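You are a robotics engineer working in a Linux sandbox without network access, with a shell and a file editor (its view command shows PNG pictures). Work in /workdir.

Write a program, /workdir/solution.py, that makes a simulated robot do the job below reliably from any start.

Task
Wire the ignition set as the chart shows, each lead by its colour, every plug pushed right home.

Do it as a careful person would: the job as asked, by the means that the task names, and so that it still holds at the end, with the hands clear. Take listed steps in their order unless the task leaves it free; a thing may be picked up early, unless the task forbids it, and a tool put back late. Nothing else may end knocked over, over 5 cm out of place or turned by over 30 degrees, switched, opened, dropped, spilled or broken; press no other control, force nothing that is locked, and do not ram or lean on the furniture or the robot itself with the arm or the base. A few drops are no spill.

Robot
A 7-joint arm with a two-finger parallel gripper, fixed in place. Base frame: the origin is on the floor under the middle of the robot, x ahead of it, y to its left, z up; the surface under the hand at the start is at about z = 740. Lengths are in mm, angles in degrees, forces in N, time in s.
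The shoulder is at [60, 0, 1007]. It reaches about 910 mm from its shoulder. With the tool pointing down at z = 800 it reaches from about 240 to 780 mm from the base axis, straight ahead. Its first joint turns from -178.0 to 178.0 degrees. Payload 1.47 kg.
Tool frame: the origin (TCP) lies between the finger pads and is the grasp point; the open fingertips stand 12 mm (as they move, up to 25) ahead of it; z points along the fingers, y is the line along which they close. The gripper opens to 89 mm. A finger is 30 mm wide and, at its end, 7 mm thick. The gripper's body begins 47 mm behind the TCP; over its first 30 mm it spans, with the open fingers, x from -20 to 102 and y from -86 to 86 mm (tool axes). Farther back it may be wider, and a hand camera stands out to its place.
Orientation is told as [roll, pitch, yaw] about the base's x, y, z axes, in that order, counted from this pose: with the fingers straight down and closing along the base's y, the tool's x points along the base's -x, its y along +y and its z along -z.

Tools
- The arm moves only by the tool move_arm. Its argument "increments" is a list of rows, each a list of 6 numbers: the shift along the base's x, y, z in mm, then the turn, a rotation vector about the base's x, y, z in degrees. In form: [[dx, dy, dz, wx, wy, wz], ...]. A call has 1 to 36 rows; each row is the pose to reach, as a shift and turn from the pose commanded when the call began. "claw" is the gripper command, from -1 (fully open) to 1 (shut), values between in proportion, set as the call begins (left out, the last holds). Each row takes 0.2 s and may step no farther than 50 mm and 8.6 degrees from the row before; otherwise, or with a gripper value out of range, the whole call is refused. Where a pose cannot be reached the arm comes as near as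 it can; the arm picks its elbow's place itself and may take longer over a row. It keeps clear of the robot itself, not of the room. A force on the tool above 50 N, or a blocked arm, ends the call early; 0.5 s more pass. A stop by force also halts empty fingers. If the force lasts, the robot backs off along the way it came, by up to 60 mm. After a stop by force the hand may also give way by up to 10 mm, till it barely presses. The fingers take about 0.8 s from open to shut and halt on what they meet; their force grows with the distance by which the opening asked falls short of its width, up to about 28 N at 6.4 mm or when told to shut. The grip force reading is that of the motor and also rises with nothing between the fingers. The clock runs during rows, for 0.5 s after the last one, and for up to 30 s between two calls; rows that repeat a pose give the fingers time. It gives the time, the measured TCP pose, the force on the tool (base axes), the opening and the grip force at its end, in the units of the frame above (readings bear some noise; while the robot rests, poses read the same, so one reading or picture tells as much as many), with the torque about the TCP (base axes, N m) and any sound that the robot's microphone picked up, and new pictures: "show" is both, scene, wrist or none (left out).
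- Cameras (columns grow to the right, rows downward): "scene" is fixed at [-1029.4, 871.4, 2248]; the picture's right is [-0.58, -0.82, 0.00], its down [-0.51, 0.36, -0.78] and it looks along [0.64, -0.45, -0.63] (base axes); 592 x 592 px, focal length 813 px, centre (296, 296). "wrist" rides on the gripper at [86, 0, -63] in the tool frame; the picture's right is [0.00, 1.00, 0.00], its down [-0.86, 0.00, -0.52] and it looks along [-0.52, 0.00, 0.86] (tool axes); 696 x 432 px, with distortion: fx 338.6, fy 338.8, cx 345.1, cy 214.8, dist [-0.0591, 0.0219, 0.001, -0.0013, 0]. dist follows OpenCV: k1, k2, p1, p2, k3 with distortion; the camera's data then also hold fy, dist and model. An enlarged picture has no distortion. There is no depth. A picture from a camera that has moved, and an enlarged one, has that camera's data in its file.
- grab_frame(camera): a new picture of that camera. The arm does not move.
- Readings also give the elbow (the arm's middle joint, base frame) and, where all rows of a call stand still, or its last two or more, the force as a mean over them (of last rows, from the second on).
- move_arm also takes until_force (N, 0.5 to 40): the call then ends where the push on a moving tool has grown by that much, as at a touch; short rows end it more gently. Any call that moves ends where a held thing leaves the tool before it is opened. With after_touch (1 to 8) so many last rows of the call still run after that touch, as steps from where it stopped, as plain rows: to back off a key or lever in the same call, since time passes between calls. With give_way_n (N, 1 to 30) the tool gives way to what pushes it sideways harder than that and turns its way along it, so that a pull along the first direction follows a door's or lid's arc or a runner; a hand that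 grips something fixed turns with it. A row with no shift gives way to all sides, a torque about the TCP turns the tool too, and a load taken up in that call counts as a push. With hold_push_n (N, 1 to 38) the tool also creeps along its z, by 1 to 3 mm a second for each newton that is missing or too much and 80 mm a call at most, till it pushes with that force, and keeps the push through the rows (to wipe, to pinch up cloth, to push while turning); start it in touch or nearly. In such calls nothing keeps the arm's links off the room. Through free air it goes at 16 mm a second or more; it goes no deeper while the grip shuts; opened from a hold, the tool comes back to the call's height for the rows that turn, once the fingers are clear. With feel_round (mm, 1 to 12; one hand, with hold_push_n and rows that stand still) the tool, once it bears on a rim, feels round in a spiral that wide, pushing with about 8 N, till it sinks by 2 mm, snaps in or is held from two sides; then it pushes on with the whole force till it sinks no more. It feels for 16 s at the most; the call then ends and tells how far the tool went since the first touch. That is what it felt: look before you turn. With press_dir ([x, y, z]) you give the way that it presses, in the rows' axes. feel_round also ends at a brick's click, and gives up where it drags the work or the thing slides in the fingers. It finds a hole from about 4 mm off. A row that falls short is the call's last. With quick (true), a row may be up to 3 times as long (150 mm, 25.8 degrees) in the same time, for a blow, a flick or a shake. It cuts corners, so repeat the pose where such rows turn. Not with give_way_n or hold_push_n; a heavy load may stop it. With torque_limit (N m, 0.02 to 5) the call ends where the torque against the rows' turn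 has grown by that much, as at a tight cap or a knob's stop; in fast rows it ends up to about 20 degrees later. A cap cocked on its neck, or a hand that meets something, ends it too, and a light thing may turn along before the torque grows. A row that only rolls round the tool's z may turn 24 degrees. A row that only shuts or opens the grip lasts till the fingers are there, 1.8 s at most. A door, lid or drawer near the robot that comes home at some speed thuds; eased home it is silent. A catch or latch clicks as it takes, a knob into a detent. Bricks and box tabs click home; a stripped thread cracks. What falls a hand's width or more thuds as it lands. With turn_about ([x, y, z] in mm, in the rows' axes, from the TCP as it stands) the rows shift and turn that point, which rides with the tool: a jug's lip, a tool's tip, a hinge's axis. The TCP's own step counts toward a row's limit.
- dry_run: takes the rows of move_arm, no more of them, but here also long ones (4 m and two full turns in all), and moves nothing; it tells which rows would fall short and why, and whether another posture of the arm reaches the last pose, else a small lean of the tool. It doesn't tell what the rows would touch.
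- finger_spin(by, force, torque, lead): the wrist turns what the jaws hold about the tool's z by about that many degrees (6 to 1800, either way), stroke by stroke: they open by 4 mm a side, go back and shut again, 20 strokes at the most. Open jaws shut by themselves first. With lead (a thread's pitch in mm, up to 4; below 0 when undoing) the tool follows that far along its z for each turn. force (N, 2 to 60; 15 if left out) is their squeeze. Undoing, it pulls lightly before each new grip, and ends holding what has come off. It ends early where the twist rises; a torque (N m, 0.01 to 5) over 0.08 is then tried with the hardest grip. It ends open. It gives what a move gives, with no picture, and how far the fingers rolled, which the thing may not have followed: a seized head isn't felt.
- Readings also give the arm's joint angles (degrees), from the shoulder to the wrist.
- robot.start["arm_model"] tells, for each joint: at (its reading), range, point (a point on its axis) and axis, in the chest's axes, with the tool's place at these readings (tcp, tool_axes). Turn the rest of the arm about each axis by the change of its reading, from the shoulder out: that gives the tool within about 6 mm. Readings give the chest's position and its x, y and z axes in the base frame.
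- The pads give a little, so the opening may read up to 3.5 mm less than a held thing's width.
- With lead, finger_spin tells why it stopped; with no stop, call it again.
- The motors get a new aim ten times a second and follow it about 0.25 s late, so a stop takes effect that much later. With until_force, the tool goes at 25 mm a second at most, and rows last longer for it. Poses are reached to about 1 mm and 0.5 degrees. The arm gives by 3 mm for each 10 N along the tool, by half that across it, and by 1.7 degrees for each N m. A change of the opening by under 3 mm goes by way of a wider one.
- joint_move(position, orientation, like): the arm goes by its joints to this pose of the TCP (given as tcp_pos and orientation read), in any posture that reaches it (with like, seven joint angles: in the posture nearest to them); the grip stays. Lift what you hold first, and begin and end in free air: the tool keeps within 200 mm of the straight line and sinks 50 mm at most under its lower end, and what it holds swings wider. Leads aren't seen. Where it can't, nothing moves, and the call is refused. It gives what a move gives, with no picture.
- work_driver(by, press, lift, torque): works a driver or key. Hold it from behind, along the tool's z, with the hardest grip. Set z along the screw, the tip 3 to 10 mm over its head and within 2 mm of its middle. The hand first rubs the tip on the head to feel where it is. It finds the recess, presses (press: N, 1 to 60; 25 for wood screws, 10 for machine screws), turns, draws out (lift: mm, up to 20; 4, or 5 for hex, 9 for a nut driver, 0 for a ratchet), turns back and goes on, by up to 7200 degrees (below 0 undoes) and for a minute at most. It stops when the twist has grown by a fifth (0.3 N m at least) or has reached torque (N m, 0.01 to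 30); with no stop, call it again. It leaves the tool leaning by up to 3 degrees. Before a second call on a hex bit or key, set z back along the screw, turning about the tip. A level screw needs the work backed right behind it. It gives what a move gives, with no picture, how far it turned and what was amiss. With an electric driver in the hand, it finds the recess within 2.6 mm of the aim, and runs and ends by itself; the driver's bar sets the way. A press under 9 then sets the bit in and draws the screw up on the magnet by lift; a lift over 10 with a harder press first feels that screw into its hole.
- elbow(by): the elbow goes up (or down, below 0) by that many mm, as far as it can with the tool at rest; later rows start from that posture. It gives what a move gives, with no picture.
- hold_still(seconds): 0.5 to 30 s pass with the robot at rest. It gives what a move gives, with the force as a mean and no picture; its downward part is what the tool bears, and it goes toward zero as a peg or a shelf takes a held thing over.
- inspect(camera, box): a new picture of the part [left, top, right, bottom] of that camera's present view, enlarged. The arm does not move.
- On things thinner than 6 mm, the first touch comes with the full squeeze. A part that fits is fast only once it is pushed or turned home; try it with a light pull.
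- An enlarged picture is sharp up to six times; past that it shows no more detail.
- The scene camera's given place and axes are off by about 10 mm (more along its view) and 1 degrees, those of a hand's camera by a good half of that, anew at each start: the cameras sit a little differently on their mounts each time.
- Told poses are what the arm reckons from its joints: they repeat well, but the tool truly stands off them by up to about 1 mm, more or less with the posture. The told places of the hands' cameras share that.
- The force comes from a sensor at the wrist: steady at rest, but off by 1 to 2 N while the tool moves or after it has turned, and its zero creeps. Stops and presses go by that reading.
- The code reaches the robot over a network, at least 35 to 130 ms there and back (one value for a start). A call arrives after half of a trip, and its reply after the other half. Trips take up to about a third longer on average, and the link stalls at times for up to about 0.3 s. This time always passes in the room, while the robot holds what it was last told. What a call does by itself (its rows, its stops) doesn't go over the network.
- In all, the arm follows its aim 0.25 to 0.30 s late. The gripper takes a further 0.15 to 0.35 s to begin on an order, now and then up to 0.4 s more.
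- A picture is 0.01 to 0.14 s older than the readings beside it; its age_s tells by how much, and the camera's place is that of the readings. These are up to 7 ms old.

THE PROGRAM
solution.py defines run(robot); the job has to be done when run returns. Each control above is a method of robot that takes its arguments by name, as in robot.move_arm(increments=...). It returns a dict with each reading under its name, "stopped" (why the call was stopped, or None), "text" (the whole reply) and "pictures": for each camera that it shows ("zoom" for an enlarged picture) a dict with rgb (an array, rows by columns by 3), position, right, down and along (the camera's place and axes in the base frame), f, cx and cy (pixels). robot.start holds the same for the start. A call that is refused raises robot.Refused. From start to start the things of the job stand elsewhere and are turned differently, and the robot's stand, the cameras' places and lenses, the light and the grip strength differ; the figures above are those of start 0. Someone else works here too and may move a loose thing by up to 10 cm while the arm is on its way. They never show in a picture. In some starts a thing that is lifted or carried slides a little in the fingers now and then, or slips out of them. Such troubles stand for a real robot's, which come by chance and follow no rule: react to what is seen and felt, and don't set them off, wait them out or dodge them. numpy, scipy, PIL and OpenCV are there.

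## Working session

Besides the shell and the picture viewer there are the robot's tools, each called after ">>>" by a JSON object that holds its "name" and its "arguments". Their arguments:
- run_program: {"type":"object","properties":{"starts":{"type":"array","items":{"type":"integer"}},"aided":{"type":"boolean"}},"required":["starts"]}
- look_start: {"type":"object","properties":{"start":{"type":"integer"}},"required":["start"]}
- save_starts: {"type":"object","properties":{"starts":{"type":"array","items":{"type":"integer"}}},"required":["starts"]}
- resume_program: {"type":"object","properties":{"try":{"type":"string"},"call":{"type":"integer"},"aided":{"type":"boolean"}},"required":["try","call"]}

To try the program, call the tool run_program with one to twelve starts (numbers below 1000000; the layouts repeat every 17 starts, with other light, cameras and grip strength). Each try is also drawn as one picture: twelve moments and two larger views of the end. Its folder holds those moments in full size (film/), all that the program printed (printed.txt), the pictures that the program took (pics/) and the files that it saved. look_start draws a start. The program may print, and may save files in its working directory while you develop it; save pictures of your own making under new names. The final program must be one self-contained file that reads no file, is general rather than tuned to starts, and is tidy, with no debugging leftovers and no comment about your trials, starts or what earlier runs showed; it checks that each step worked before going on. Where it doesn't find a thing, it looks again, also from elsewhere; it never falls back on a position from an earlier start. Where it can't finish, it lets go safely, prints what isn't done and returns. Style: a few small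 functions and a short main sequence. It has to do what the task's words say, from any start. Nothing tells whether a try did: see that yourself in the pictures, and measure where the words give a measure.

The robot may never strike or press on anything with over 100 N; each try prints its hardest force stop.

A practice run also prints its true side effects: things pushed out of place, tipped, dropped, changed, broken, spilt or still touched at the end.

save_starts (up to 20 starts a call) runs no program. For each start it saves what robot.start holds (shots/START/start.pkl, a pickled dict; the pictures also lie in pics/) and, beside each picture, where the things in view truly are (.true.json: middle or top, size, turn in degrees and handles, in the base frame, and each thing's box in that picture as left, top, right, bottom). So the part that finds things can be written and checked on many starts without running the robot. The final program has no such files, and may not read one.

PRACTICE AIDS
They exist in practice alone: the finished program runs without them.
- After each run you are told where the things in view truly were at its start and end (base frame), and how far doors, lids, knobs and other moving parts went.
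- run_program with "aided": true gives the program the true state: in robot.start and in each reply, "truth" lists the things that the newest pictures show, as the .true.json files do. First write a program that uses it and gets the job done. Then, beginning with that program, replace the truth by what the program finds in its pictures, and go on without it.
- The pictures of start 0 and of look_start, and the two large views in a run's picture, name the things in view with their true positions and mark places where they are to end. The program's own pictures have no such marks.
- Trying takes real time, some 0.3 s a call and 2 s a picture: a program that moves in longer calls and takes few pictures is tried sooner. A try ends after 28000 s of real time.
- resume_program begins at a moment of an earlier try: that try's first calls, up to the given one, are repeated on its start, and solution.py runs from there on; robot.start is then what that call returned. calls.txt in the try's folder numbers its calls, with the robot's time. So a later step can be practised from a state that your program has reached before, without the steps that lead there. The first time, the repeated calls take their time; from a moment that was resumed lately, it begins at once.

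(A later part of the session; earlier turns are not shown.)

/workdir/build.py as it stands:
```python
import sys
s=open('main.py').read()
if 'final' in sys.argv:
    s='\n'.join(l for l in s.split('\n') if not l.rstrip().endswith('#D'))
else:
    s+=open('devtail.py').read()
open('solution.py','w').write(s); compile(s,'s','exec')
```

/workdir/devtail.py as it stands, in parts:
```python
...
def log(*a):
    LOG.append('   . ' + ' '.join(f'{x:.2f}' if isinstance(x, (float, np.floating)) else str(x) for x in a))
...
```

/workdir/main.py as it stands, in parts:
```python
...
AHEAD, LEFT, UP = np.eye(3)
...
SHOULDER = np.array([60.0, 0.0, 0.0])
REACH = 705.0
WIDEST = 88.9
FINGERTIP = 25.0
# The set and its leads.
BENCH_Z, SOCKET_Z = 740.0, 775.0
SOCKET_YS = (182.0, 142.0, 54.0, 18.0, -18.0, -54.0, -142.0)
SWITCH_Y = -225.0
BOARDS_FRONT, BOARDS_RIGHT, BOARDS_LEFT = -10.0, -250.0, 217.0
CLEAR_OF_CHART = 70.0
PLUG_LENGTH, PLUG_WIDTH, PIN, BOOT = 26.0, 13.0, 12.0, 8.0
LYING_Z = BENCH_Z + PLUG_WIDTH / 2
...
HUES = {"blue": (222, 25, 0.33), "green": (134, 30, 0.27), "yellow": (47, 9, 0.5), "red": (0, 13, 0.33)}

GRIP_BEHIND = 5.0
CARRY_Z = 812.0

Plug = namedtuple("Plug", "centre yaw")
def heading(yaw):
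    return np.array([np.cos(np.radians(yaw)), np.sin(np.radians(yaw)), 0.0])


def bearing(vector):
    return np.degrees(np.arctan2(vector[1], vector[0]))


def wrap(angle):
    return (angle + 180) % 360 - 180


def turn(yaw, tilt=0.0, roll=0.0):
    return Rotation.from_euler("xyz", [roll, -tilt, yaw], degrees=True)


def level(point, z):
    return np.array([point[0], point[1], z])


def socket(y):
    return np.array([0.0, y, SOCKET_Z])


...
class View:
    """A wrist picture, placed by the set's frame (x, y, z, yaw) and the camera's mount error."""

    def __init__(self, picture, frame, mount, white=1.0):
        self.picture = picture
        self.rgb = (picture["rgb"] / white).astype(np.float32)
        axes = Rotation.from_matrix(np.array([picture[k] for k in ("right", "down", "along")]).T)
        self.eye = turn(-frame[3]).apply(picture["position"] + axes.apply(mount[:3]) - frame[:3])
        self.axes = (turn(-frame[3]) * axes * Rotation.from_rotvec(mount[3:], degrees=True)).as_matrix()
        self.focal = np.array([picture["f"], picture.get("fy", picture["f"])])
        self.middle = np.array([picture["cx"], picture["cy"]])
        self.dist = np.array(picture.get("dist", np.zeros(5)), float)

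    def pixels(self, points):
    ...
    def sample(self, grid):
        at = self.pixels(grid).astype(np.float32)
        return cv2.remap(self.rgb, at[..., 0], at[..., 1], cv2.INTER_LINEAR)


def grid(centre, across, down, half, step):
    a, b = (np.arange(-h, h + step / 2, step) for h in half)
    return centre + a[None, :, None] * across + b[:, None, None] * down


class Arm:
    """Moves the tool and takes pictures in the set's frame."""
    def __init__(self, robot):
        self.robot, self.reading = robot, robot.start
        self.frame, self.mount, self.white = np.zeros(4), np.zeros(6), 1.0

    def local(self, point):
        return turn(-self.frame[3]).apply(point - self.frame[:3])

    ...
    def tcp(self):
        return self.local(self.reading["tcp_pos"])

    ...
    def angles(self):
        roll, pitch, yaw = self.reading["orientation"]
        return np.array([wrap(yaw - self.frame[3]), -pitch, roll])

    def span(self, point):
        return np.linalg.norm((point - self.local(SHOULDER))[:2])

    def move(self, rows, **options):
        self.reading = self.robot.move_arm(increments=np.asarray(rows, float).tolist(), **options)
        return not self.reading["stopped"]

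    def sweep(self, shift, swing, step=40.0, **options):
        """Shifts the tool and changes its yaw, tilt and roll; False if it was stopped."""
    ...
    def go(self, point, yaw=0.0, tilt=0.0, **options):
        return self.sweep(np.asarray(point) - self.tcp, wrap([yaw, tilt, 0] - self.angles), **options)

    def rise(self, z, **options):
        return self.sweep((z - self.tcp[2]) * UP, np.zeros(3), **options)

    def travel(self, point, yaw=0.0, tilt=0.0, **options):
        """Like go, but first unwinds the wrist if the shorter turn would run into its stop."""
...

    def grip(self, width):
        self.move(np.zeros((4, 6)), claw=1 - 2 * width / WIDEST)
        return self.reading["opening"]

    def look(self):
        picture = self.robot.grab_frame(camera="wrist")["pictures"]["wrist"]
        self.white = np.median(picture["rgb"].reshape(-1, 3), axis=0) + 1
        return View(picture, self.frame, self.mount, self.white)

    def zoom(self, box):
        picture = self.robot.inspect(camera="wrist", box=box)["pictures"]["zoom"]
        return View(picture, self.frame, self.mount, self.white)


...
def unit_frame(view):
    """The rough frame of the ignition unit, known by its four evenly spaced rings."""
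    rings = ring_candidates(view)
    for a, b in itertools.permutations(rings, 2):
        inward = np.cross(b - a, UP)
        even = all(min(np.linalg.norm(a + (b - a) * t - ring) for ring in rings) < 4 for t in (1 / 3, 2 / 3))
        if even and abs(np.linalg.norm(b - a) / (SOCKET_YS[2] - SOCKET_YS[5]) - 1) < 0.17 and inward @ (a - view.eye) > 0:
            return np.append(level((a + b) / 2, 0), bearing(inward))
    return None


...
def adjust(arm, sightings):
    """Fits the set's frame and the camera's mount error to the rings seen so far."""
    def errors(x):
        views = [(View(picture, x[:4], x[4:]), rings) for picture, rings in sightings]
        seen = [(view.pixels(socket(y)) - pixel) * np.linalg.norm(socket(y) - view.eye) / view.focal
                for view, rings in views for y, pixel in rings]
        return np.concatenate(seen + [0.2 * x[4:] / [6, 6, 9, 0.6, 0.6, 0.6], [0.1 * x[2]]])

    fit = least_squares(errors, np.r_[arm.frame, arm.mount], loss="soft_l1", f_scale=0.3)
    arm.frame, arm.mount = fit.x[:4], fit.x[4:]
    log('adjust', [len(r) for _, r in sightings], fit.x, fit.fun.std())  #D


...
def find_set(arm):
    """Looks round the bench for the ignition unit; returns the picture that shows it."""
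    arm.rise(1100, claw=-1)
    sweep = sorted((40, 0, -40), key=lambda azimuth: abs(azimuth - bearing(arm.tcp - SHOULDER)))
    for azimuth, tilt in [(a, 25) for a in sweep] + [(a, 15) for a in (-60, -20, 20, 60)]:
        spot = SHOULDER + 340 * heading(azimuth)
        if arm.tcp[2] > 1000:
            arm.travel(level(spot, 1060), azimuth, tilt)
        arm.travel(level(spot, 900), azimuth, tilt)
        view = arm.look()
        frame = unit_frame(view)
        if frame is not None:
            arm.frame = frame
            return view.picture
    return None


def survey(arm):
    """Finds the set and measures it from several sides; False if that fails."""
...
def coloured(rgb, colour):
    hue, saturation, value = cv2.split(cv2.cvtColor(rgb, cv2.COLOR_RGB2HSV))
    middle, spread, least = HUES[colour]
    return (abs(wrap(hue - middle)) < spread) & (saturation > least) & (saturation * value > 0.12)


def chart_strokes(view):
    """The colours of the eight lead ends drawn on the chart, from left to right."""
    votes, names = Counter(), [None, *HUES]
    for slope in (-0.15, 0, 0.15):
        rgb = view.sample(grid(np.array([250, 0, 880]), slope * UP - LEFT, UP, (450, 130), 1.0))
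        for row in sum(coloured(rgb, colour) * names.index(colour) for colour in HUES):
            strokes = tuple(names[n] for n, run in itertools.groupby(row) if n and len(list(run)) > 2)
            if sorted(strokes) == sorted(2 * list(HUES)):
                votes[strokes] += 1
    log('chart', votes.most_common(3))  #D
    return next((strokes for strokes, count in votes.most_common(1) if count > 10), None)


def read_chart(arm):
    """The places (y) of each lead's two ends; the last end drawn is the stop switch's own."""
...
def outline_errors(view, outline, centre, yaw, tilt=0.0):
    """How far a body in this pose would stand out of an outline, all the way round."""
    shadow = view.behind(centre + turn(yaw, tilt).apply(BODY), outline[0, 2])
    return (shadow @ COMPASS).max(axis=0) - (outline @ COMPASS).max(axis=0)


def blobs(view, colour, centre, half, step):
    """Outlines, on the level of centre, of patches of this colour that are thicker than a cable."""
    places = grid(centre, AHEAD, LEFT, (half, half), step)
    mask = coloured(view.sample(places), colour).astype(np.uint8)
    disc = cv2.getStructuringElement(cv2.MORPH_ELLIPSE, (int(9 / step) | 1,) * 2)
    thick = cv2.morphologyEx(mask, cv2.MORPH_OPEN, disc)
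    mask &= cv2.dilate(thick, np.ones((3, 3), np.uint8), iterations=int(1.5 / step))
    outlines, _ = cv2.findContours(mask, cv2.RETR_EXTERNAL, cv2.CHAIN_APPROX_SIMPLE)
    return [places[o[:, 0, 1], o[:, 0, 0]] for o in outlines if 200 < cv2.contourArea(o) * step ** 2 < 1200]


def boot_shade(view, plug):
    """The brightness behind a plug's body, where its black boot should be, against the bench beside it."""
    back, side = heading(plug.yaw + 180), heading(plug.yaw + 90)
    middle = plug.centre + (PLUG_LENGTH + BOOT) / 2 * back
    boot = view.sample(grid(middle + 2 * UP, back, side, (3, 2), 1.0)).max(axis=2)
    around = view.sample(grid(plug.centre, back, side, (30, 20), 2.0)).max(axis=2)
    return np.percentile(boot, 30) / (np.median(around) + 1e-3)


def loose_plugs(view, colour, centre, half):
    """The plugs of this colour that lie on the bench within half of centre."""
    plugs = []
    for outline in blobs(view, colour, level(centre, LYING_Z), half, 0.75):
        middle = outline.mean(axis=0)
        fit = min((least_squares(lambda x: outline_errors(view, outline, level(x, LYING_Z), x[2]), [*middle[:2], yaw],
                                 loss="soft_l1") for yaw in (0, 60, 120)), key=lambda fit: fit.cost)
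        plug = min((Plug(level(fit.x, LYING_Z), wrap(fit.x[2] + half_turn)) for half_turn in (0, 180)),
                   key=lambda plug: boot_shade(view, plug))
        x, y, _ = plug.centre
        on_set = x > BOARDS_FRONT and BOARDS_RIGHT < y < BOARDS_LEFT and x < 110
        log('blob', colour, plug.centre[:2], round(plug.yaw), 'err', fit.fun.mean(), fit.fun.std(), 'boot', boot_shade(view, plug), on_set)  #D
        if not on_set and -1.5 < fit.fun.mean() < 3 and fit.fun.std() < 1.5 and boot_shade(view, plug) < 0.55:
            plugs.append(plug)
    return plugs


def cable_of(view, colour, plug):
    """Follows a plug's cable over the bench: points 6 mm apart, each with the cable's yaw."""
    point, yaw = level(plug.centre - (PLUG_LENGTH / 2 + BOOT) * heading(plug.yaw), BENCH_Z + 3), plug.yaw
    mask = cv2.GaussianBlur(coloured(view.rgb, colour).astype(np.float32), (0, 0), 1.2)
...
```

```bash
cd /workdir && python - <<'E'
s=open('main.py').read()
def rep(a,b,n=1):
    global s
    assert s.count(a)>=1,a
    s=s.replace(a,b)
# frame without z
rep("placed by the set's frame (x, y, z, yaw)","placed by the set's frame (x, y, yaw)")
rep("frame[3]","frame[2]")
rep("- frame[:3])","- level(frame, 0))")
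rep("point - self.frame[:3])","point - level(self.frame, 0))")
rep("np.zeros(4), np.zeros(6)","np.zeros(3), np.zeros(6)")
rep("np.append(level((a + b) / 2, 0), bearing(inward))","np.append((a + b)[:2] / 2, bearing(inward))")
rep("View(picture, x[:4], x[4:])","View(picture, x[:3], x[3:])")
rep("[0.2 * x[4:] / [6, 6, 9, 0.6, 0.6, 0.6], [0.1 * x[2]]]","[0.2 * x[3:] / [6, 6, 9, 0.6, 0.6, 0.6]]")
rep("fit.x[:4], fit.x[4:]","fit.x[:3], fit.x[3:]")
rep("BENCH_Z, SOCKET_Z = 740.0, 775.0","BENCH_Z, SOCKET_Z = 740.0, 775.5")
rep("CLEAR_OF_CHART = 70.0","CLEAR_OF_CHART = 90.0")
rep('''        return not self.reading["stopped"]
''','''        return not self.reading["stopped"] and not any(key.startswith("out of reach") for key in self.reading)
''')
rep('''    def grip(self, width):''','''    def straighten(self, point, yaw):
        """Goes by the joints, above everything on the bench, into an upright posture over point."""
        self.rise(HIGH_Z)
        point, yaw = turn(self.frame[2]).apply(level(point, HIGH_Z)) + level(self.frame, 0), yaw + self.frame[2]
        azimuth = bearing(point - SHOULDER)
        for side in np.array([1, -1]) * (1 if wrap(yaw - azimuth) > 0 else -1):
            like = [azimuth, 10, 0, 100, 0, 80, 150 * side]
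            try:
                self.reading = self.robot.joint_move(position=point.tolist(), orientation=[0, 0, float(wrap(yaw))],
                                                     like=[float(angle) for angle in like])
                return
            except self.robot.Refused as e:  #D
                log('REFUSED', e)  #D
            except self.robot.Refused:
                pass

    def grip(self, width):''')
rep("CARRY_Z = 812.0","CARRY_Z, HOVER_Z, HIGH_Z = 812.0, 850.0, 1100.0")
a=s.index("    arm.rise(1100, claw=-1)"); b=s.index("        view = arm.look()\n        frame")
s=s[:a]+'''    arm.grip(WIDEST)
    nearest = sorted((40, 0, -40), key=lambda azimuth: abs(azimuth - bearing(arm.tcp - SHOULDER)))
    arm.straighten(SHOULDER + 400 * heading(nearest[0]), nearest[0] - 20)
    for azimuth, tilt in [(a, 25) for a in nearest] + [(a, 15) for a in (-60, -20, 20, 60)]:
        spot = level(SHOULDER + 340 * heading(azimuth), 900)
        if arm.tcp[2] > 1000:
            arm.travel(level(spot, 1060), azimuth, tilt)
        arm.travel(spot, azimuth, tilt)
'''+s[b:]
a=s.index("def blobs(")
s=s[:a]+'''def blobs(view, colour, centre, half, step):
    """Outlines, on the level of centre, of patches of this colour that are thicker than a cable."""
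    places = grid(centre, AHEAD, LEFT, (half, half), step)
    rgb = view.sample(places)
    mask = coloured(rgb, colour).astype(np.uint8)
    disc = cv2.getStructuringElement(cv2.MORPH_ELLIPSE, (int(9 / step) | 1,) * 2)
    covered = cv2.dilate(other_colours(rgb, colour).astype(np.uint8), np.ones((int(3 / step) | 1,) * 2, np.uint8))
    mask |= cv2.morphologyEx(mask, cv2.MORPH_CLOSE, disc) & covered
    thick = cv2.morphologyEx(mask, cv2.MORPH_OPEN, disc)
    mask &= cv2.dilate(thick, np.ones((3, 3), np.uint8), iterations=int(1.5 / step))
    outlines, _ = cv2.findContours(mask, cv2.RETR_EXTERNAL, cv2.CHAIN_APPROX_SIMPLE)
    return [places[o[:, 0, 1], o[:, 0, 0]] for o in outlines if 200 < cv2.contourArea(o) * step ** 2 < 1200]


def boot_shade(view, plug):
    """The brightness behind a plug's body, where its black boot should be, against the bench beside it."""
    back, side = heading(plug.yaw + 180), heading(plug.yaw + 90)
    middle = plug.centre + (PLUG_LENGTH + BOOT) / 2 * back
    boot = view.sample(grid(middle + 2 * UP, back, side, (3, 2), 1.0)).max(axis=2)
    around = view.sample(grid(plug.centre, back, side, (30, 20), 2.0)).max(axis=2)
    return np.percentile(boot, 30) / (np.median(around) + 1e-3)


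def loose_plugs(view, colour, centre, half):
    """The plugs of this colour that lie on the bench within half of centre."""
    plugs = []
    for outline in blobs(view, colour, level(centre, LYING_Z), half, 0.75):
        fits = [least_squares(lambda x: outline_errors(view, outline, level(x, LYING_Z), x[2]),
                              [*outline.mean(axis=0)[:2], yaw], loss="soft_l1") for yaw in (0, 60, 120)]
        fit = min(fits, key=lambda fit: fit.cost)
        either_way = [Plug(level(fit.x, LYING_Z), wrap(fit.x[2] + half_turn)) for half_turn in (0, 180)]
        plug = min(either_way, key=lambda plug: boot_shade(view, plug))
        farthest = plug.centre[0] + abs(heading(plug.yaw)[0]) * (PLUG_LENGTH / 2 + PIN)
        in_set = farthest > 3 and BOARDS_RIGHT + 10 < plug.centre[1] < BOARDS_LEFT - 10
        log('blob', colour, plug.centre[:2], round(plug.yaw), 'err', fit.fun.mean(), fit.fun.std(), 'boot', boot_shade(view, plug), in_set)  #D
        if not in_set and -1.5 < fit.fun.mean() < 3 and fit.fun.std() < 1.5 and boot_shade(view, plug) < 0.55:
            plugs.append(plug)
    return plugs


def cable_of(view, colour, plug):
    """Follows a plug's cable over the bench: points 6 mm apart, each with the cable's yaw."""
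    point, yaw = level(plug.centre - (PLUG_LENGTH / 2 + BOOT) * heading(plug.yaw), BENCH_Z + 3), plug.yaw
    mask = cv2.GaussianBlur(coloured(view.rgb, colour).astype(np.float32), (0, 0), 1.2)
    for _ in range(45):
        yaws = yaw + np.arange(-40, 41, 4)
        paths = point - np.arange(3, 16)[:, None] * np.array([heading(y) for y in yaws])[:, None]
        support = map_coordinates(mask, view.pixels(paths).T[::-1], order=1).mean(axis=0)
        if support.max() < 0.2:
            return
        yaw = yaws[(support - 0.002 * abs(yaws - yaw)).argmax()]
        point = point - 6 * heading(yaw)
        yield point, yaw


def clutter(view, colour, point, yaw):
    """The area of leads that lies where the fingers would come down, beside what they are to grip."""
    rgb = view.sample(grid(point, heading(yaw), heading(yaw + 90), (18, 20), 1.0))
    return other_colours(rgb, colour).sum() + coloured(rgb, colour)[abs(np.arange(-20, 21)) > 9].sum()


def find_plugs(arm, colour, side):
    """Looks over the bench, first on this side of the set, for loose plugs of this colour."""
    arm.rise(max(arm.tcp[2], HOVER_Z), claw=-1)
    for spot in ((-30, 320 * side), (-110, 200 * side), (-100, 0), (-110, -200 * side), (-30, -320 * side)):
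        point, shoulder = level(spot, 1010), level(arm.local(SHOULDER), 1010)
        point = shoulder + (point - shoulder) * min(1, 630 / arm.span(point))
        if not arm.travel(point, 0, -10) or abs(arm.reading["joint angles"][2]) > 60:
            arm.straighten(point, 0)
            arm.travel(point, 0, -10)
        view = arm.look()
        plugs = loose_plugs(view, colour, view.eye + 100 * AHEAD, 330)
        if plugs:
            break
    return view, plugs


def seat_in_fingers(arm, colour):
    """How far ahead of the TCP the held plug's two ends appear, or None if no plug is seen there."""
    view, yaw = arm.zoom([265, 235, 435, 405]), arm.angles[0]
    places = grid(arm.tcp - 20 * UP, heading(yaw), heading(yaw + 90), (45, 10), 0.1)
    count, _, boxes, _ = cv2.connectedComponentsWithStats(coloured(view.sample(places), colour).astype(np.uint8))
    start, _, length, _, area = max(boxes[1:], key=lambda box: box[4], default=np.zeros(5))
    log('held', np.array([start, start + length]) * 0.1 - 45, area / 100)  #D
    return np.array([start, start + length]) * 0.1 - 45 if area > 15000 else None


def gap_at(arm, colour, y):
    """The gap between the face and the plug of this colour in socket y, or None if there is none."""
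    arm.rise(max(arm.tcp[2], HOVER_Z))
    arm.travel([-20, y, HOVER_Z + 10])
    view, home = arm.zoom([255, 160, 435, 290]), socket(y) - PLUG_LENGTH / 2 * AHEAD
    for outline in blobs(view, colour, home, 30, 0.25):
        front, left, _, right = outline_errors(view, outline, home, 0)[::6]
        log('gap', colour, y, front, left, right)  #D
        if max(abs(left), abs(right)) < 4 and front < PIN:
            return front
    return None


# ---------------------------------------------------------------- handling

def has_room(arm, point, yaw):
    """Whether the hand reaches down to the bench here, clear of the set and the chart."""
    corners = point + turn(yaw).apply([(x, y, 0) for x in (-17, 17) for y in (-40, 40)])
    on_boards = [x > BOARDS_FRONT and BOARDS_RIGHT < y < BOARDS_LEFT for x, y, _ in corners]
    return arm.span(point) < REACH and corners[:, 0].max() < CLEAR_OF_CHART and not any(on_boards)


def grip_point(plug):
    return plug.centre - GRIP_BEHIND * heading(plug.yaw)


def reach_down(arm, point, yaw, gap):
    """Lowers the fingertips to gap above the bench, or onto what lies there; returns their height."""
    if not arm.go(level(point, BENCH_Z + FINGERTIP + 22), yaw, step=20):
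        return np.inf
    if not arm.go(level(point, BENCH_Z + FINGERTIP + gap), yaw, step=2, until_force=4):
        arm.rise(arm.tcp[2] + 0.5)
    return arm.tcp[2] - BENCH_Z - FINGERTIP


def let_go(arm):
    arm.grip(JAWS)
    arm.rise(max(arm.tcp[2], HOVER_Z))


def pull_for(arm, plug, point):
    """The pull on its cable at point that should bring a plug into the open."""
    x, y, _ = point
    goal = (-210, np.clip(y, BOARDS_RIGHT - 30, BOARDS_LEFT + 30), 0) if x > -150 else (x, y - 100 * np.sign(y), 0)
    way = heading(bearing(goal - point))
    needed = next((d for d in range(25, 110, 10) if has_room(arm, grip_point(plug) + d * way, plug.yaw)), 110)
    return (needed + 25) * way


def draw_in(arm, view, colour, plug):
    """Draws a plug by its cable toward the open bench; False if the cable offers no hold."""
    spots = [spot for spot in list(cable_of(view, colour, plug))[4:] if has_room(arm, *spot)]
    spots.sort(key=lambda spot: clutter(view, colour, *spot) // 12)
    while spots:
        point, yaw = spots[0][0], (spots[0][1] + 90) % 180 - 90
        log('draw', point, round(yaw), pull_for(arm, plug, point), clutter(view, colour, *spots[0]))  #D
        arm.travel(level(point, HOVER_Z), yaw, claw=1 - 2 * JAWS / WIDEST)
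        held = reach_down(arm, point, yaw, -2) < 2.5 and 2 < arm.grip(0) < 5
        if held:
            arm.rise(arm.tcp[2] + 8)
            arm.sweep(pull_for(arm, plug, point), np.zeros(3), step=10, until_force=5)
        let_go(arm)
        if held:
            return True
        spots = [spot for spot in spots if np.linalg.norm(spot[0] - point) > 40]
    return False


def holds_plug(arm):
    return abs(arm.reading["opening"] - PLUG_WIDTH) < 0.9


def pick_up(arm, colour, plug):
    """Takes a plug by its sides after a close look; False if the fingers don't hold just the plug."""
    arm.travel(level(grip_point(plug), HOVER_Z), plug.yaw)
    view = arm.look()
    near = loose_plugs(view, colour, plug.centre, 45)
    plug = min(near, key=lambda other: np.linalg.norm(other.centre - plug.centre), default=None)
    if plug is None or not has_room(arm, grip_point(plug), plug.yaw):
        return False
    log('clutter', clutter(view, colour, grip_point(plug), plug.yaw))  #D
    for gap in (1, 5.5) if clutter(view, colour, grip_point(plug), plug.yaw) < 12 else (5.5,):
        arm.grip(JAWS)
        if reach_down(arm, grip_point(plug), plug.yaw, gap) > 7:
            break
        arm.grip(0)
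        if holds_plug(arm):
            return True
    let_go(arm)
    return False


def put_down(arm):
    """Lays what the fingers still hold on the bench, clear of the sockets."""
    if arm.reading["opening"] > 2:
        spot = arm.tcp if has_room(arm, arm.tcp + 40 * AHEAD, 0) else level([-80, arm.tcp[1]], arm.tcp[2])
        arm.go(spot, arm.angles[0], step=15)
        reach_down(arm, spot, arm.angles[0], 3)
    let_go(arm)


def carry(arm, y):
    """Carries the held plug low round the set to the front of socket y."""
    arm.rise(CARRY_Z, step=15)
    x, side, _ = arm.tcp
    for point in ([min(x, -75), np.clip(side, BOARDS_RIGHT - 50, BOARDS_LEFT + 50)], [-75, y], [-45, y]):
        if not (holds_plug(arm) and arm.travel(level(point, CARRY_Z), step=25)):
            return False
    return holds_plug(arm)


def press(arm, force=18):
    """Pushes straight at the faces till the tool bears."""
    arm.sweep(40 * AHEAD, np.zeros(3), step=1.5, until_force=force)


def push_home(arm, home):
    """Pushes the held plug in till the TCP is at home; feels round for the hole if the pin misses it."""
    def is_in():
        log('push', arm.tcp - home, arm.reading.get('heard'))  #D
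        return "snap" in str(arm.reading.get("heard")) or arm.tcp[0] > home[0] - 2

    before = home - (PIN + 4) * AHEAD
    arm.go(before, step=10)
    press(arm)
    if is_in():
        return True
    arm.go(before, step=10)
    arm.move(np.zeros((10, 6)), hold_push_n=18, press_dir=heading(arm.frame[2]).tolist(), feel_round=6)
    return is_in()


def bring_home(arm, colour, y):
    """Takes the plug just gripped from the bench to socket y, or lays it down again if that goes amiss."""
    home = level([-PLUG_LENGTH / 2 - GRIP_BEHIND, y], arm.tcp[2] + SOCKET_Z + 0.5 - LYING_Z)
    gripped = seat_in_fingers(arm, colour)
    arrived = seat_in_fingers(arm, colour) if gripped is not None and carry(arm, y) else None
    if arrived is not None and abs(arrived - gripped).max() < 4 and push_home(arm, home):
        let_go(arm)
    else:
        put_down(arm)


def is_home(arm, colour, y):
    """Checks socket y by eye, and pushes its plug again if it stands proud."""
    for force in (20, 28, None):
        gap = gap_at(arm, colour, y)
        if gap is None or gap < 2 or force is None:
            return gap is not None and gap < 2
        hold = socket(y) - (gap + PLUG_LENGTH / 2 + GRIP_BEHIND) * AHEAD + (FINGERTIP - 5) * UP
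        arm.go(level(hold, HOVER_Z), claw=1 - 2 * JAWS / WIDEST)
        if arm.go(hold, step=5, until_force=5) and arm.grip(0) and holds_plug(arm):
            press(arm, force)
        let_go(arm)


def plug_in(arm, colour, y, side):
    """Brings a plug of this colour home in socket y; its lead is looked for on this side first."""
    hemmed_in = False
    for _ in range(12):
        view, plugs = find_plugs(arm, colour, side)
        if not plugs:
            return
        plugs.sort(key=lambda plug: np.linalg.norm(plug.centre - socket(y)))
        if hemmed_in or not has_room(arm, grip_point(plugs[0]), plugs[0].yaw):
            hemmed_in = False
            if any(draw_in(arm, view, colour, plug) for plug in plugs):
                continue
            plugs.reverse()
        hemmed_in = not (has_room(arm, grip_point(plugs[0]), plugs[0].yaw) and pick_up(arm, colour, plugs[0]))
        if not hemmed_in:
            bring_home(arm, colour, y)
            if is_home(arm, colour, y):
                return


def run(robot):
    arm = Arm(robot)
    wiring = read_chart(arm) if survey(arm) else None
    if wiring is None:
        print("Not done: the ignition set or its chart was not found.")
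        return
    ends = [(colour, y) for colour in wiring for y in sorted(wiring[colour], key=abs, reverse=True) if y != SWITCH_Y]
    open_ends = ends
    for _ in range(3):
        for colour, y in open_ends:
            plug_in(arm, colour, y, np.sign(sum(wiring[colour])))
        open_ends = [(colour, y) for colour, y in sorted(ends, key=lambda end: end[1]) if not is_home(arm, colour, y)]
        if not open_ends:
            break
    arm.travel([-60, arm.tcp[1], 950], 0, 10, claw=-1)
    arm.look()  #D
    for colour, y in open_ends:
        print(f"Not done: no {colour} plug is home in socket {SOCKET_YS.index(y) + 1} from the left.")
'''
rep('''def chart_strokes(view):''','''def other_colours(rgb, colour):
    return np.any([coloured(rgb, other) for other in HUES if other != colour], axis=0)


def chart_strokes(view):''')
rep("GRIP_BEHIND = 5.0","GRIP_BEHIND, JAWS = 5.0, 23.0")
open('main.py','w').write(s)
d=open('devtail.py').read().replace('frame[3]','frame[2]'); open('devtail.py','w').write(d)
E
python build.py
```

```text
(no output)
```

>>> {"name": "run_program", "arguments": {"starts": [5,8,12,16,11,13], "aided": true}}

```text
start 5: the program ran to its end; ended at 414 s after 255 calls; force stops 0; side effects: none; picture: runs/014_start5/film.png
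truly, at the start (base frame, mm): red lead middle [136.0, 736.0, 743.0]; red plug middle [240.0, 796.0, 746.0], turned -72.0 degrees; red plug middle [256.0, 746.0, 746.0], turned -72.0 degrees; blue lead middle [17.0, 523.0, 743.0]; blue plug middle [99.0, 610.0, 746.0], turned -56.0 degrees; blue plug middle [128.0, 567.0, 746.0], turned -56.0 degrees; yellow lead middle [501.0, 15.0, 743.0]; yellow plug middle [561.0, 118.0, 746.0], turned -43.0 degrees; yellow plug middle [600.0, 83.0, 746.0], turned -43.0 degrees; green lead middle [451.0, 150.0, 745.0]; green plug middle [567.0, 226.0, 746.0], turned -38.0 degrees
truly, at the end (base frame, mm): red lead middle [181.0, 368.0, 761.0]; red plug middle [319.0, 362.0, 776.0], turned -45.0 degrees; red plug middle [178.0, 503.0, 776.0], turned -45.0 degrees; blue lead middle [170.0, 361.0, 759.0]; blue plug middle [269.0, 413.0, 776.0], turned -45.0 degrees; blue plug middle [206.0, 475.0, 776.0], turned -45.0 degrees; yellow lead middle [309.0, 223.0, 758.0]; yellow plug middle [345.0, 336.0, 776.0], turned -45.0 degrees; green lead middle [342.0, 257.0, 767.0]; green plug middle [294.0, 387.0, 776.0], turned -45.0 degrees; wiring chart middle [451.0, 564.0, 873.0], turned -45.0 degrees; brown mailer right inner wall middle [-62.0, 696.0, 741.0], turned to -0.0 degrees (shut 90.0, open 0.0); brake pad box middle [43.0, 778.0, 749.0], turned 48.0 degrees
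truly, parts that move: brown mailer right inner wall turns from 90 (shut) to 0 (open) degrees: -0 at the start, -0 to -0 on the way, -0 at the end; brown mailer right lid wing turns from 90 (shut) to 0 (open) degrees: 0 at the start, 0 to 0 on the way, 0 at the end; brown mailer right wall top turns from 90 (shut) to 0 (open) degrees: -0 at the start, -0 to -0 on the way, -0 at the end; brown mailer right outer wall turns from 90 (shut) to 0 (open) degrees: -0 at the start, -0 to -0 on the way, -0 at the end; brown mailer right back ear turns from 90 (shut) to 0 (open) degrees: 0 at the start, 0 to 0 on the way, 0 at the end; brown mailer right front ear turns from 90 (shut) to 0 (open) degrees: -0 at the start, -0 to -0 on the way, -0 at the end

start 8: the program ran to its end; ended at 387 s after 247 calls; force stops 0; side effects: none; picture: runs/014_start8/film.png
truly, at the start (base frame, mm): red lead middle [118.0, 470.0, 743.0]; red plug middle [206.0, 552.0, 746.0], turned -61.0 degrees; red plug middle [231.0, 508.0, 746.0], turned -63.0 degrees; blue lead middle [204.0, 501.0, 743.0]; blue plug middle [306.0, 566.0, 746.0], turned -70.0 degrees; blue plug middle [323.0, 516.0, 746.0], turned -69.0 degrees; yellow lead middle [684.0, -96.0, 743.0]; yellow plug middle [723.0, 17.0, 746.0], turned -31.0 degrees; yellow plug middle [767.0, -10.0, 746.0], turned -31.0 degrees; green lead middle [607.0, 22.0, 745.0]; green plug middle [734.0, 110.0, 746.0], turned -52.0 degrees
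truly, at the end (base frame, mm): red lead middle [324.0, 229.0, 761.0]; red plug middle [461.0, 220.0, 776.0], turned -45.0 degrees; red plug middle [320.0, 362.0, 776.0], turned -45.0 degrees; blue lead middle [307.0, 222.0, 759.0]; blue plug middle [410.0, 271.0, 777.0], turned -45.0 degrees; blue plug middle [348.0, 333.0, 776.0], turned -45.0 degrees; yellow lead middle [446.0, 84.0, 758.0]; yellow plug middle [549.0, 132.0, 776.0], turned -45.0 degrees; yellow plug middle [486.0, 195.0, 776.0], turned -45.0 degrees; green lead middle [489.0, 141.0, 765.0]; green plug middle [435.0, 246.0, 775.0], turned -45.0 degrees; brown mailer right inner wall middle [79.0, 554.0, 741.0], turned to -0.0 degrees (shut 90.0, open 0.0); wiring chart middle [643.0, 372.0, 873.0], turned -49.0 degrees; brake pad box middle [184.0, 636.0, 749.0], turned 48.0 degrees; brown mailer right wall top middle [55.0, 578.0, 741.0], turned to -0.0 degrees (shut 90.0, open 0.0); brown mailer right outer wall middle [31.0, 603.0, 741.0], turned to -0.0 degrees (shut 90.0, open 0.0)
truly, parts that move: brown mailer right inner wall turns from 90 (shut) to 0 (open) degrees: -0 at the start, -0 to -0 on the way, -0 at the end; brown mailer right wall top turns from 90 (shut) to 0 (open) degrees: -0 at the start, -0 to -0 on the way, -0 at the end; brown mailer right outer wall turns from 90 (shut) to 0 (open) degrees: -0 at the start, -0 to -0 on the way, -0 at the end; brown mailer right back ear turns from 90 (shut) to 0 (open) degrees: 0 at the start, 0 to 0 on the way, 0 at the end

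start 12: the program ran to its end; ended at 395 s after 248 calls; force stops 0; side effects: none; picture: runs/014_start12/film.png
truly, at the start (base frame, mm): red lead middle [117.0, 440.0, 742.0]; red plug middle [135.0, 559.0, 746.0], turned -21.0 degrees; red plug middle [184.0, 541.0, 746.0], turned -21.0 degrees; blue lead middle [215.0, 413.0, 743.0]; blue plug middle [267.0, 521.0, 746.0], turned -39.0 degrees; blue plug middle [308.0, 489.0, 746.0], turned -39.0 degrees; yellow lead middle [761.0, 142.0, 743.0]; yellow plug middle [842.0, 233.0, 746.0], turned -60.0 degrees; yellow plug middle [868.0, 188.0, 746.0], turned -60.0 degrees; green lead middle [627.0, 95.0, 745.0]; green plug middle [762.0, 188.0, 746.0], turned -50.0 degrees
truly, at the end (base frame, mm): red lead middle [325.0, 299.0, 762.0]; red plug middle [461.0, 291.0, 776.0], turned -45.0 degrees; red plug middle [320.0, 432.0, 776.0], turned -45.0 degrees; blue lead middle [308.0, 292.0, 758.0]; blue plug middle [410.0, 342.0, 775.0], turned -45.0 degrees; blue plug middle [348.0, 404.0, 776.0], turned -45.0 degrees; yellow lead middle [450.0, 152.0, 759.0]; yellow plug middle [486.0, 266.0, 776.0], turned -45.0 degrees; green lead middle [481.0, 186.0, 768.0]; green plug middle [436.0, 316.0, 776.0], turned -44.0 degrees; brown mailer right inner wall middle [79.0, 625.0, 741.0], turned to -0.0 degrees (shut 90.0, open 0.0); brake pad box middle [184.0, 707.0, 749.0], turned 48.0 degrees; wiring chart middle [662.0, 429.0, 873.0], turned -45.0 degrees; brown mailer right wall top middle [55.0, 649.0, 741.0], turned to -0.0 degrees (shut 90.0, open 0.0); brown mailer right outer wall middle [31.0, 674.0, 741.0], turned to -0.0 degrees (shut 90.0, open 0.0)
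truly, parts that move: brown mailer right inner wall turns from 90 (shut) to 0 (open) degrees: -0 at the start, -0 to -0 on the way, -0 at the end; brown mailer right wall top turns from 90 (shut) to 0 (open) degrees: -0 at the start, -0 to -0 on the way, -0 at the end; brown mailer right outer wall turns from 90 (shut) to 0 (open) degrees: -0 at the start, -0 to -0 on the way, -0 at the end; brown mailer right back ear turns from 90 (shut) to 0 (open) degrees: 0 at the start, 0 to 0 on the way, 0 at the end; brown mailer right front ear turns from 90 (shut) to 0 (open) degrees: -0 at the start, -0 to -0 on the way, -0 at the end; brown mailer right lid wing turns from 90 (shut) to 0 (open) degrees: 0 at the start, 0 to 0 on the way, 0 at the end

start 16: the program ran to its end; ended at 518 s after 329 calls; force stops 0; side effects: none; picture: runs/014_start16/film.png
truly, at the start (base frame, mm): red lead middle [149.0, 614.0, 743.0]; red plug middle [200.0, 723.0, 746.0], turned -37.0 degrees; red plug middle [241.0, 691.0, 746.0], turned -36.0 degrees; blue lead middle [54.0, 549.0, 744.0]; blue plug middle [156.0, 620.0, 747.0], turned -69.0 degrees; blue plug middle [170.0, 563.0, 747.0], turned -67.0 degrees; yellow lead middle [582.0, 253.0, 743.0]; yellow plug middle [630.0, 362.0, 746.0], turned -36.0 degrees; yellow plug middle [672.0, 331.0, 746.0], turned -37.0 degrees; green lead middle [476.0, 171.0, 746.0]; green plug middle [595.0, 276.0, 746.0], turned -51.0 degrees; wiring chart middle [482.0, 578.0, 873.0], turned -37.0 degrees
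truly, at the end (base frame, mm): red lead middle [182.0, 368.0, 762.0]; red plug middle [320.0, 362.0, 776.0], turned -45.0 degrees; red plug middle [178.0, 503.0, 776.0], turned -45.0 degrees; blue lead middle [171.0, 360.0, 760.0]; blue plug middle [269.0, 413.0, 776.0], turned -45.0 degrees; blue plug middle [206.0, 475.0, 776.0], turned -45.0 degrees; yellow lead middle [301.0, 230.0, 760.0]; yellow plug middle [345.0, 336.0, 776.0], turned -45.0 degrees; green lead middle [355.0, 259.0, 756.0]; green plug middle [294.0, 387.0, 776.0], turned -45.0 degrees; wiring chart middle [482.0, 578.0, 873.0], turned -37.0 degrees; brown mailer right inner wall middle [-62.0, 696.0, 741.0], turned to -0.0 degrees (shut 90.0, open 0.0); brake pad box middle [43.0, 778.0, 749.0], turned 48.0 degrees
truly, parts that move: brown mailer right inner wall turns from 90 (shut) to 0 (open) degrees: -0 at the start, -0 to -0 on the way, -0 at the end; brown mailer right wall top turns from 90 (shut) to 0 (open) degrees: -0 at the start, -0 to -0 on the way, -0 at the end; brown mailer right outer wall turns from 90 (shut) to 0 (open) degrees: -0 at the start, -0 to -0 on the way, -0 at the end; brown mailer right back ear turns from 90 (shut) to 0 (open) degrees: 0 at the start, 0 to 0 on the way, 0 at the end; brown mailer right front ear turns from 90 (shut) to 0 (open) degrees: -0 at the start, -0 to -0 on the way, -0 at the end; brown mailer right lid wing turns from 90 (shut) to 0 (open) degrees: 0 at the start, 0 to 0 on the way, 0 at the end; brown mailer tuck flap turns from 90 (shut) to 0 (open) degrees: -0 at the start, -0 to -0 on the way, -0 at the end

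start 11: the program ran to its end; ended at 498 s after 300 calls; force stops 0; side effects: none; picture: runs/014_start11/film.png
truly, at the start (base frame, mm): red lead middle [402.0, 373.0, 743.0]; red plug middle [504.0, 425.0, 746.0], turned -78.0 degrees; red plug middle [527.0, 376.0, 746.0], turned -79.0 degrees; blue lead middle [395.0, 321.0, 743.0]; blue plug middle [529.0, 296.0, 746.0], turned -108.0 degrees; blue plug middle [471.0, 256.0, 746.0], turned -101.0 degrees; yellow lead middle [660.0, -247.0, 743.0]; yellow plug middle [783.0, -249.0, 746.0], turned -128.0 degrees; yellow plug middle [751.0, -290.0, 746.0], turned -128.0 degrees; green lead middle [483.0, -208.0, 745.0]; green plug middle [624.0, -216.0, 746.0], turned -88.0 degrees
truly, at the end (base frame, mm): red lead middle [459.0, 164.0, 762.0]; red plug middle [532.0, 30.0, 776.0], turned -90.0 degrees; red plug middle [532.0, 230.0, 776.0], turned -90.0 degrees; blue lead middle [439.0, 156.0, 760.0]; blue plug middle [532.0, 102.0, 776.0], turned -91.0 degrees; blue plug middle [531.0, 190.0, 775.0], turned -90.0 degrees; yellow lead middle [427.0, -46.0, 757.0]; yellow plug middle [531.0, -6.0, 775.0], turned -90.0 degrees; green lead middle [495.0, -45.0, 764.0]; green plug middle [532.0, 66.0, 775.0], turned -90.0 degrees; brown mailer right inner wall middle [498.0, 536.0, 741.0], turned to -0.0 degrees (shut 90.0, open 0.0); brake pad box middle [630.0, 520.0, 749.0], turned 3.0 degrees; brown mailer right wall top middle [498.0, 570.0, 741.0], turned to -0.0 degrees (shut 90.0, open 0.0); wiring chart middle [838.0, 63.0, 873.0], turned -103.0 degrees; brown mailer right outer wall middle [498.0, 605.0, 741.0], turned to -0.0 degrees (shut 90.0, open 0.0); brown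 mailer right front ear middle [416.0, 617.0, 741.0], turned to -0.0 degrees (shut 90.0, open 0.0)
truly, parts that move: brown mailer right inner wall turns from 90 (shut) to 0 (open) degrees: -0 at the start, -0 to -0 on the way, -0 at the end; brown mailer right wall top turns from 90 (shut) to 0 (open) degrees: -0 at the start, -0 to -0 on the way, -0 at the end; brown mailer right outer wall turns from 90 (shut) to 0 (open) degrees: -0 at the start, -0 to -0 on the way, -0 at the end; brown mailer right back ear turns from 90 (shut) to 0 (open) degrees: 0 at the start, 0 to 0 on the way, 0 at the end; brown mailer right front ear turns from 90 (shut) to 0 (open) degrees: -0 at the start, -0 to -0 on the way, -0 at the end

start 13: the program ran to its end; ended at 474 s after 298 calls; force stops 0; side effects: none; picture: runs/014_start13/film.png
truly, at the start (base frame, mm): red lead middle [528.0, 275.0, 743.0]; red plug middle [624.0, 346.0, 746.0], turned -66.0 degrees; red plug middle [645.0, 299.0, 746.0], turned -66.0 degrees; blue lead middle [538.0, 182.0, 743.0]; blue plug middle [636.0, 230.0, 746.0], turned -60.0 degrees; blue plug middle [663.0, 185.0, 746.0], turned -60.0 degrees; yellow lead middle [577.0, -408.0, 743.0]; yellow plug middle [693.0, -379.0, 746.0], turned -89.0 degrees; yellow plug middle [694.0, -431.0, 746.0], turned -89.0 degrees; green lead middle [482.0, -307.0, 745.0]; green plug middle [622.0, -311.0, 746.0], turned -86.0 degrees
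truly, at the end (base frame, mm): red lead middle [442.0, 32.0, 761.0]; red plug middle [532.0, -70.0, 776.0], turned -90.0 degrees; red plug middle [532.0, 130.0, 776.0], turned -90.0 degrees; blue lead middle [426.0, 40.0, 758.0]; blue plug middle [532.0, 2.0, 776.0], turned -90.0 degrees; blue plug middle [532.0, 90.0, 776.0], turned -90.0 degrees; yellow lead middle [425.0, -154.0, 759.0]; yellow plug middle [531.0, -194.0, 777.0], turned -90.0 degrees; yellow plug middle [532.0, -106.0, 776.0], turned -90.0 degrees; green lead middle [476.0, -167.0, 756.0]; green plug middle [532.0, -34.0, 776.0], turned -89.0 degrees; brown mailer right inner wall middle [498.0, 436.0, 741.0], turned to -0.0 degrees (shut 90.0, open 0.0); wiring chart middle [837.0, 37.0, 873.0], turned -82.0 degrees; brake pad box middle [630.0, 420.0, 749.0], turned 3.0 degrees; brown mailer right wall top middle [498.0, 470.0, 741.0], turned to -0.0 degrees (shut 90.0, open 0.0); brown mailer right outer wall middle [498.0, 505.0, 741.0], turned to -0.0 degrees (shut 90.0, open 0.0)
truly, parts that move: brown mailer right inner wall turns from 90 (shut) to 0 (open) degrees: -0 at the start, -0 to -0 on the way, -0 at the end; brown mailer right wall top turns from 90 (shut) to 0 (open) degrees: -0 at the start, -0 to -0 on the way, -0 at the end; brown mailer right outer wall turns from 90 (shut) to 0 (open) degrees: -0 at the start, -0 to -0 on the way, -0 at the end; brown mailer right front ear turns from 90 (shut) to 0 (open) degrees: -0 at the start, -0 to -0 on the way, -0 at the end; brown mailer right back ear turns from 90 (shut) to 0 (open) degrees: 0 at the start, 0 to 0 on the way, 0 at the end; brown mailer right lid wing turns from 90 (shut) to 0 (open) degrees: 0 at the start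, 0 to 0 on the way, 0 at the end
```

```bash
cd /workdir
cat > summ.py <<'E'
import sys,glob,re
for d in sorted(glob.glob(f'runs/{sys.argv[1]}_start*')):
    L=open(d+'/log.txt').read().split('\n'); out=[]; held=[]; gaps=[]; n=0
    for i,l in enumerate(L):
        m=re.match(r'(\d+) ',l)
        if m: n=m[1]
        if '. draw' in l: out.append('D'+(lambda c:f'(c{c})' if int(c)>11 else '')(l.split()[-1]))
        elif '. clutter' in l: out.append('P'+(f'(c{l.split()[-1]})' if int(l.split()[-1])>11 else '')); held=[]
        elif 'claw=1 ' in l:
            o=float(re.search(r' o(\d+\.\d)',l)[1])
            if not(3<o<4.3 or 12.5<o<13.5): out.append(f'o{o}@{n}')
        elif '. held' in l:
            held.append([float(x) for x in re.search(r'\[(.*)\]',l)[1].split()])
            if len(held)>=2:
                dd=[round(b-a,1) for a,b in zip(*held[-2:])]
                if max(map(abs,dd))>0.5: out.append(f'SLID{dd}@{n}')
        elif '. push' in l: out.append('ok' if 'snap' in l else 'MISS'+re.search(r'\[.*\]',l)[0]+f'@{n}')
        elif '. gap' in l: gaps.append(float(l.split()[4]))
        elif 'REFUSED' in l: out.append('REFUSED@'+n)
        elif 'joint0' in l: out.append('J')
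        if 'out of reach' in l: out.append('SHORT@'+n)
        if 'heard' in l and 'snap' not in l: out.append(re.search(r"'heard': '([^']*)",l)[1]+'@'+n)
        if 'STOP' in l and 'until=' not in l and 'hold_' not in l: out.append('STOP@'+n)
    print(d.split('start')[1],' '.join(out),'| gaps',len(gaps),min(gaps or [0]),max(gaps or [0]), open(d+'/printed.txt').read().strip()[-300:])
E
python summ.py 014
```

```text
11 J P SLID[-0.4, -0.8]@37 MISS[-0.6 1. -1. ]@39 P SLID[-7.5, -9.5]@68 P SLID[-0.1, -0.7]@92 ok D D P SLID[-0.8, -0.6]@139 ok J D D D P SLID[1.1, -0.2]@198 ok P SLID[-1.4, -1.3]@220 ok P SLID[-0.7, 0.2]@246 ok P SLID[1.4, 0.4]@270 ok | gaps 15 -1.4 2.34 
12 J D P SLID[3.2, -1.2]@49 ok P SLID[0.7, 0.1]@71 ok D P(c160) ok D D P SLID[1.9, -0.9]@150 ok P ok P SLID[0.7, 0.2]@196 ok P SLID[0.2, 0.9]@218 ok | gaps 14 -0.68 0.01 
13 J D D P SLID[0.6, -0.5]@61 ok P(c96) ok D D P SLID[1.0, 0.5]@131 ok D P SLID[5.4, 0.8]@165 P(c111) SLID[0.0, -0.9]@188 ok P SLID[1.6, 0.3]@210 ok D P ok P ok | gaps 14 -0.47 0.55 
16 J D P SLID[-0.1, -1.0]@47 ok P(c21) ok J D D P(c53) ok J D D D P SLID[4.2, -0.4]@181 P(c221) SLID[1.2, 0.3]@205 MISS[-6.4 -0.5 -3.3]@207 ok P ok D D P SLID[1.1, 0.6]@277 ok P SLID[0.6, 0.1]@299 ok | gaps 14 -0.87 0.12 
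5 J P SLID[0.9, 0.3]@35 ok P SLID[0.1, 1.1]@57 ok J D P SLID[0.7, 0.2]@96 ok J P SLID[3.8, -0.6]@121 ok P SLID[0.8, 0.0]@143 ok D D P SLID[1.9, -0.2]@191 ok D P SLID[0.8, 0.1]@225 ok | gaps 14 -0.53 0.5 
8 J J D P ok D o2.7@69 P SLID[1.6, 0.5]@88 ok D P SLID[-0.6, -0.2]@124 ok P SLID[3.1, 0.2]@146 ok P SLID[2.7, -0.6]@168 ok J P ok P SLID[0.6, 1.1]@215 ok | gaps 14 -1.0 0.8 
```

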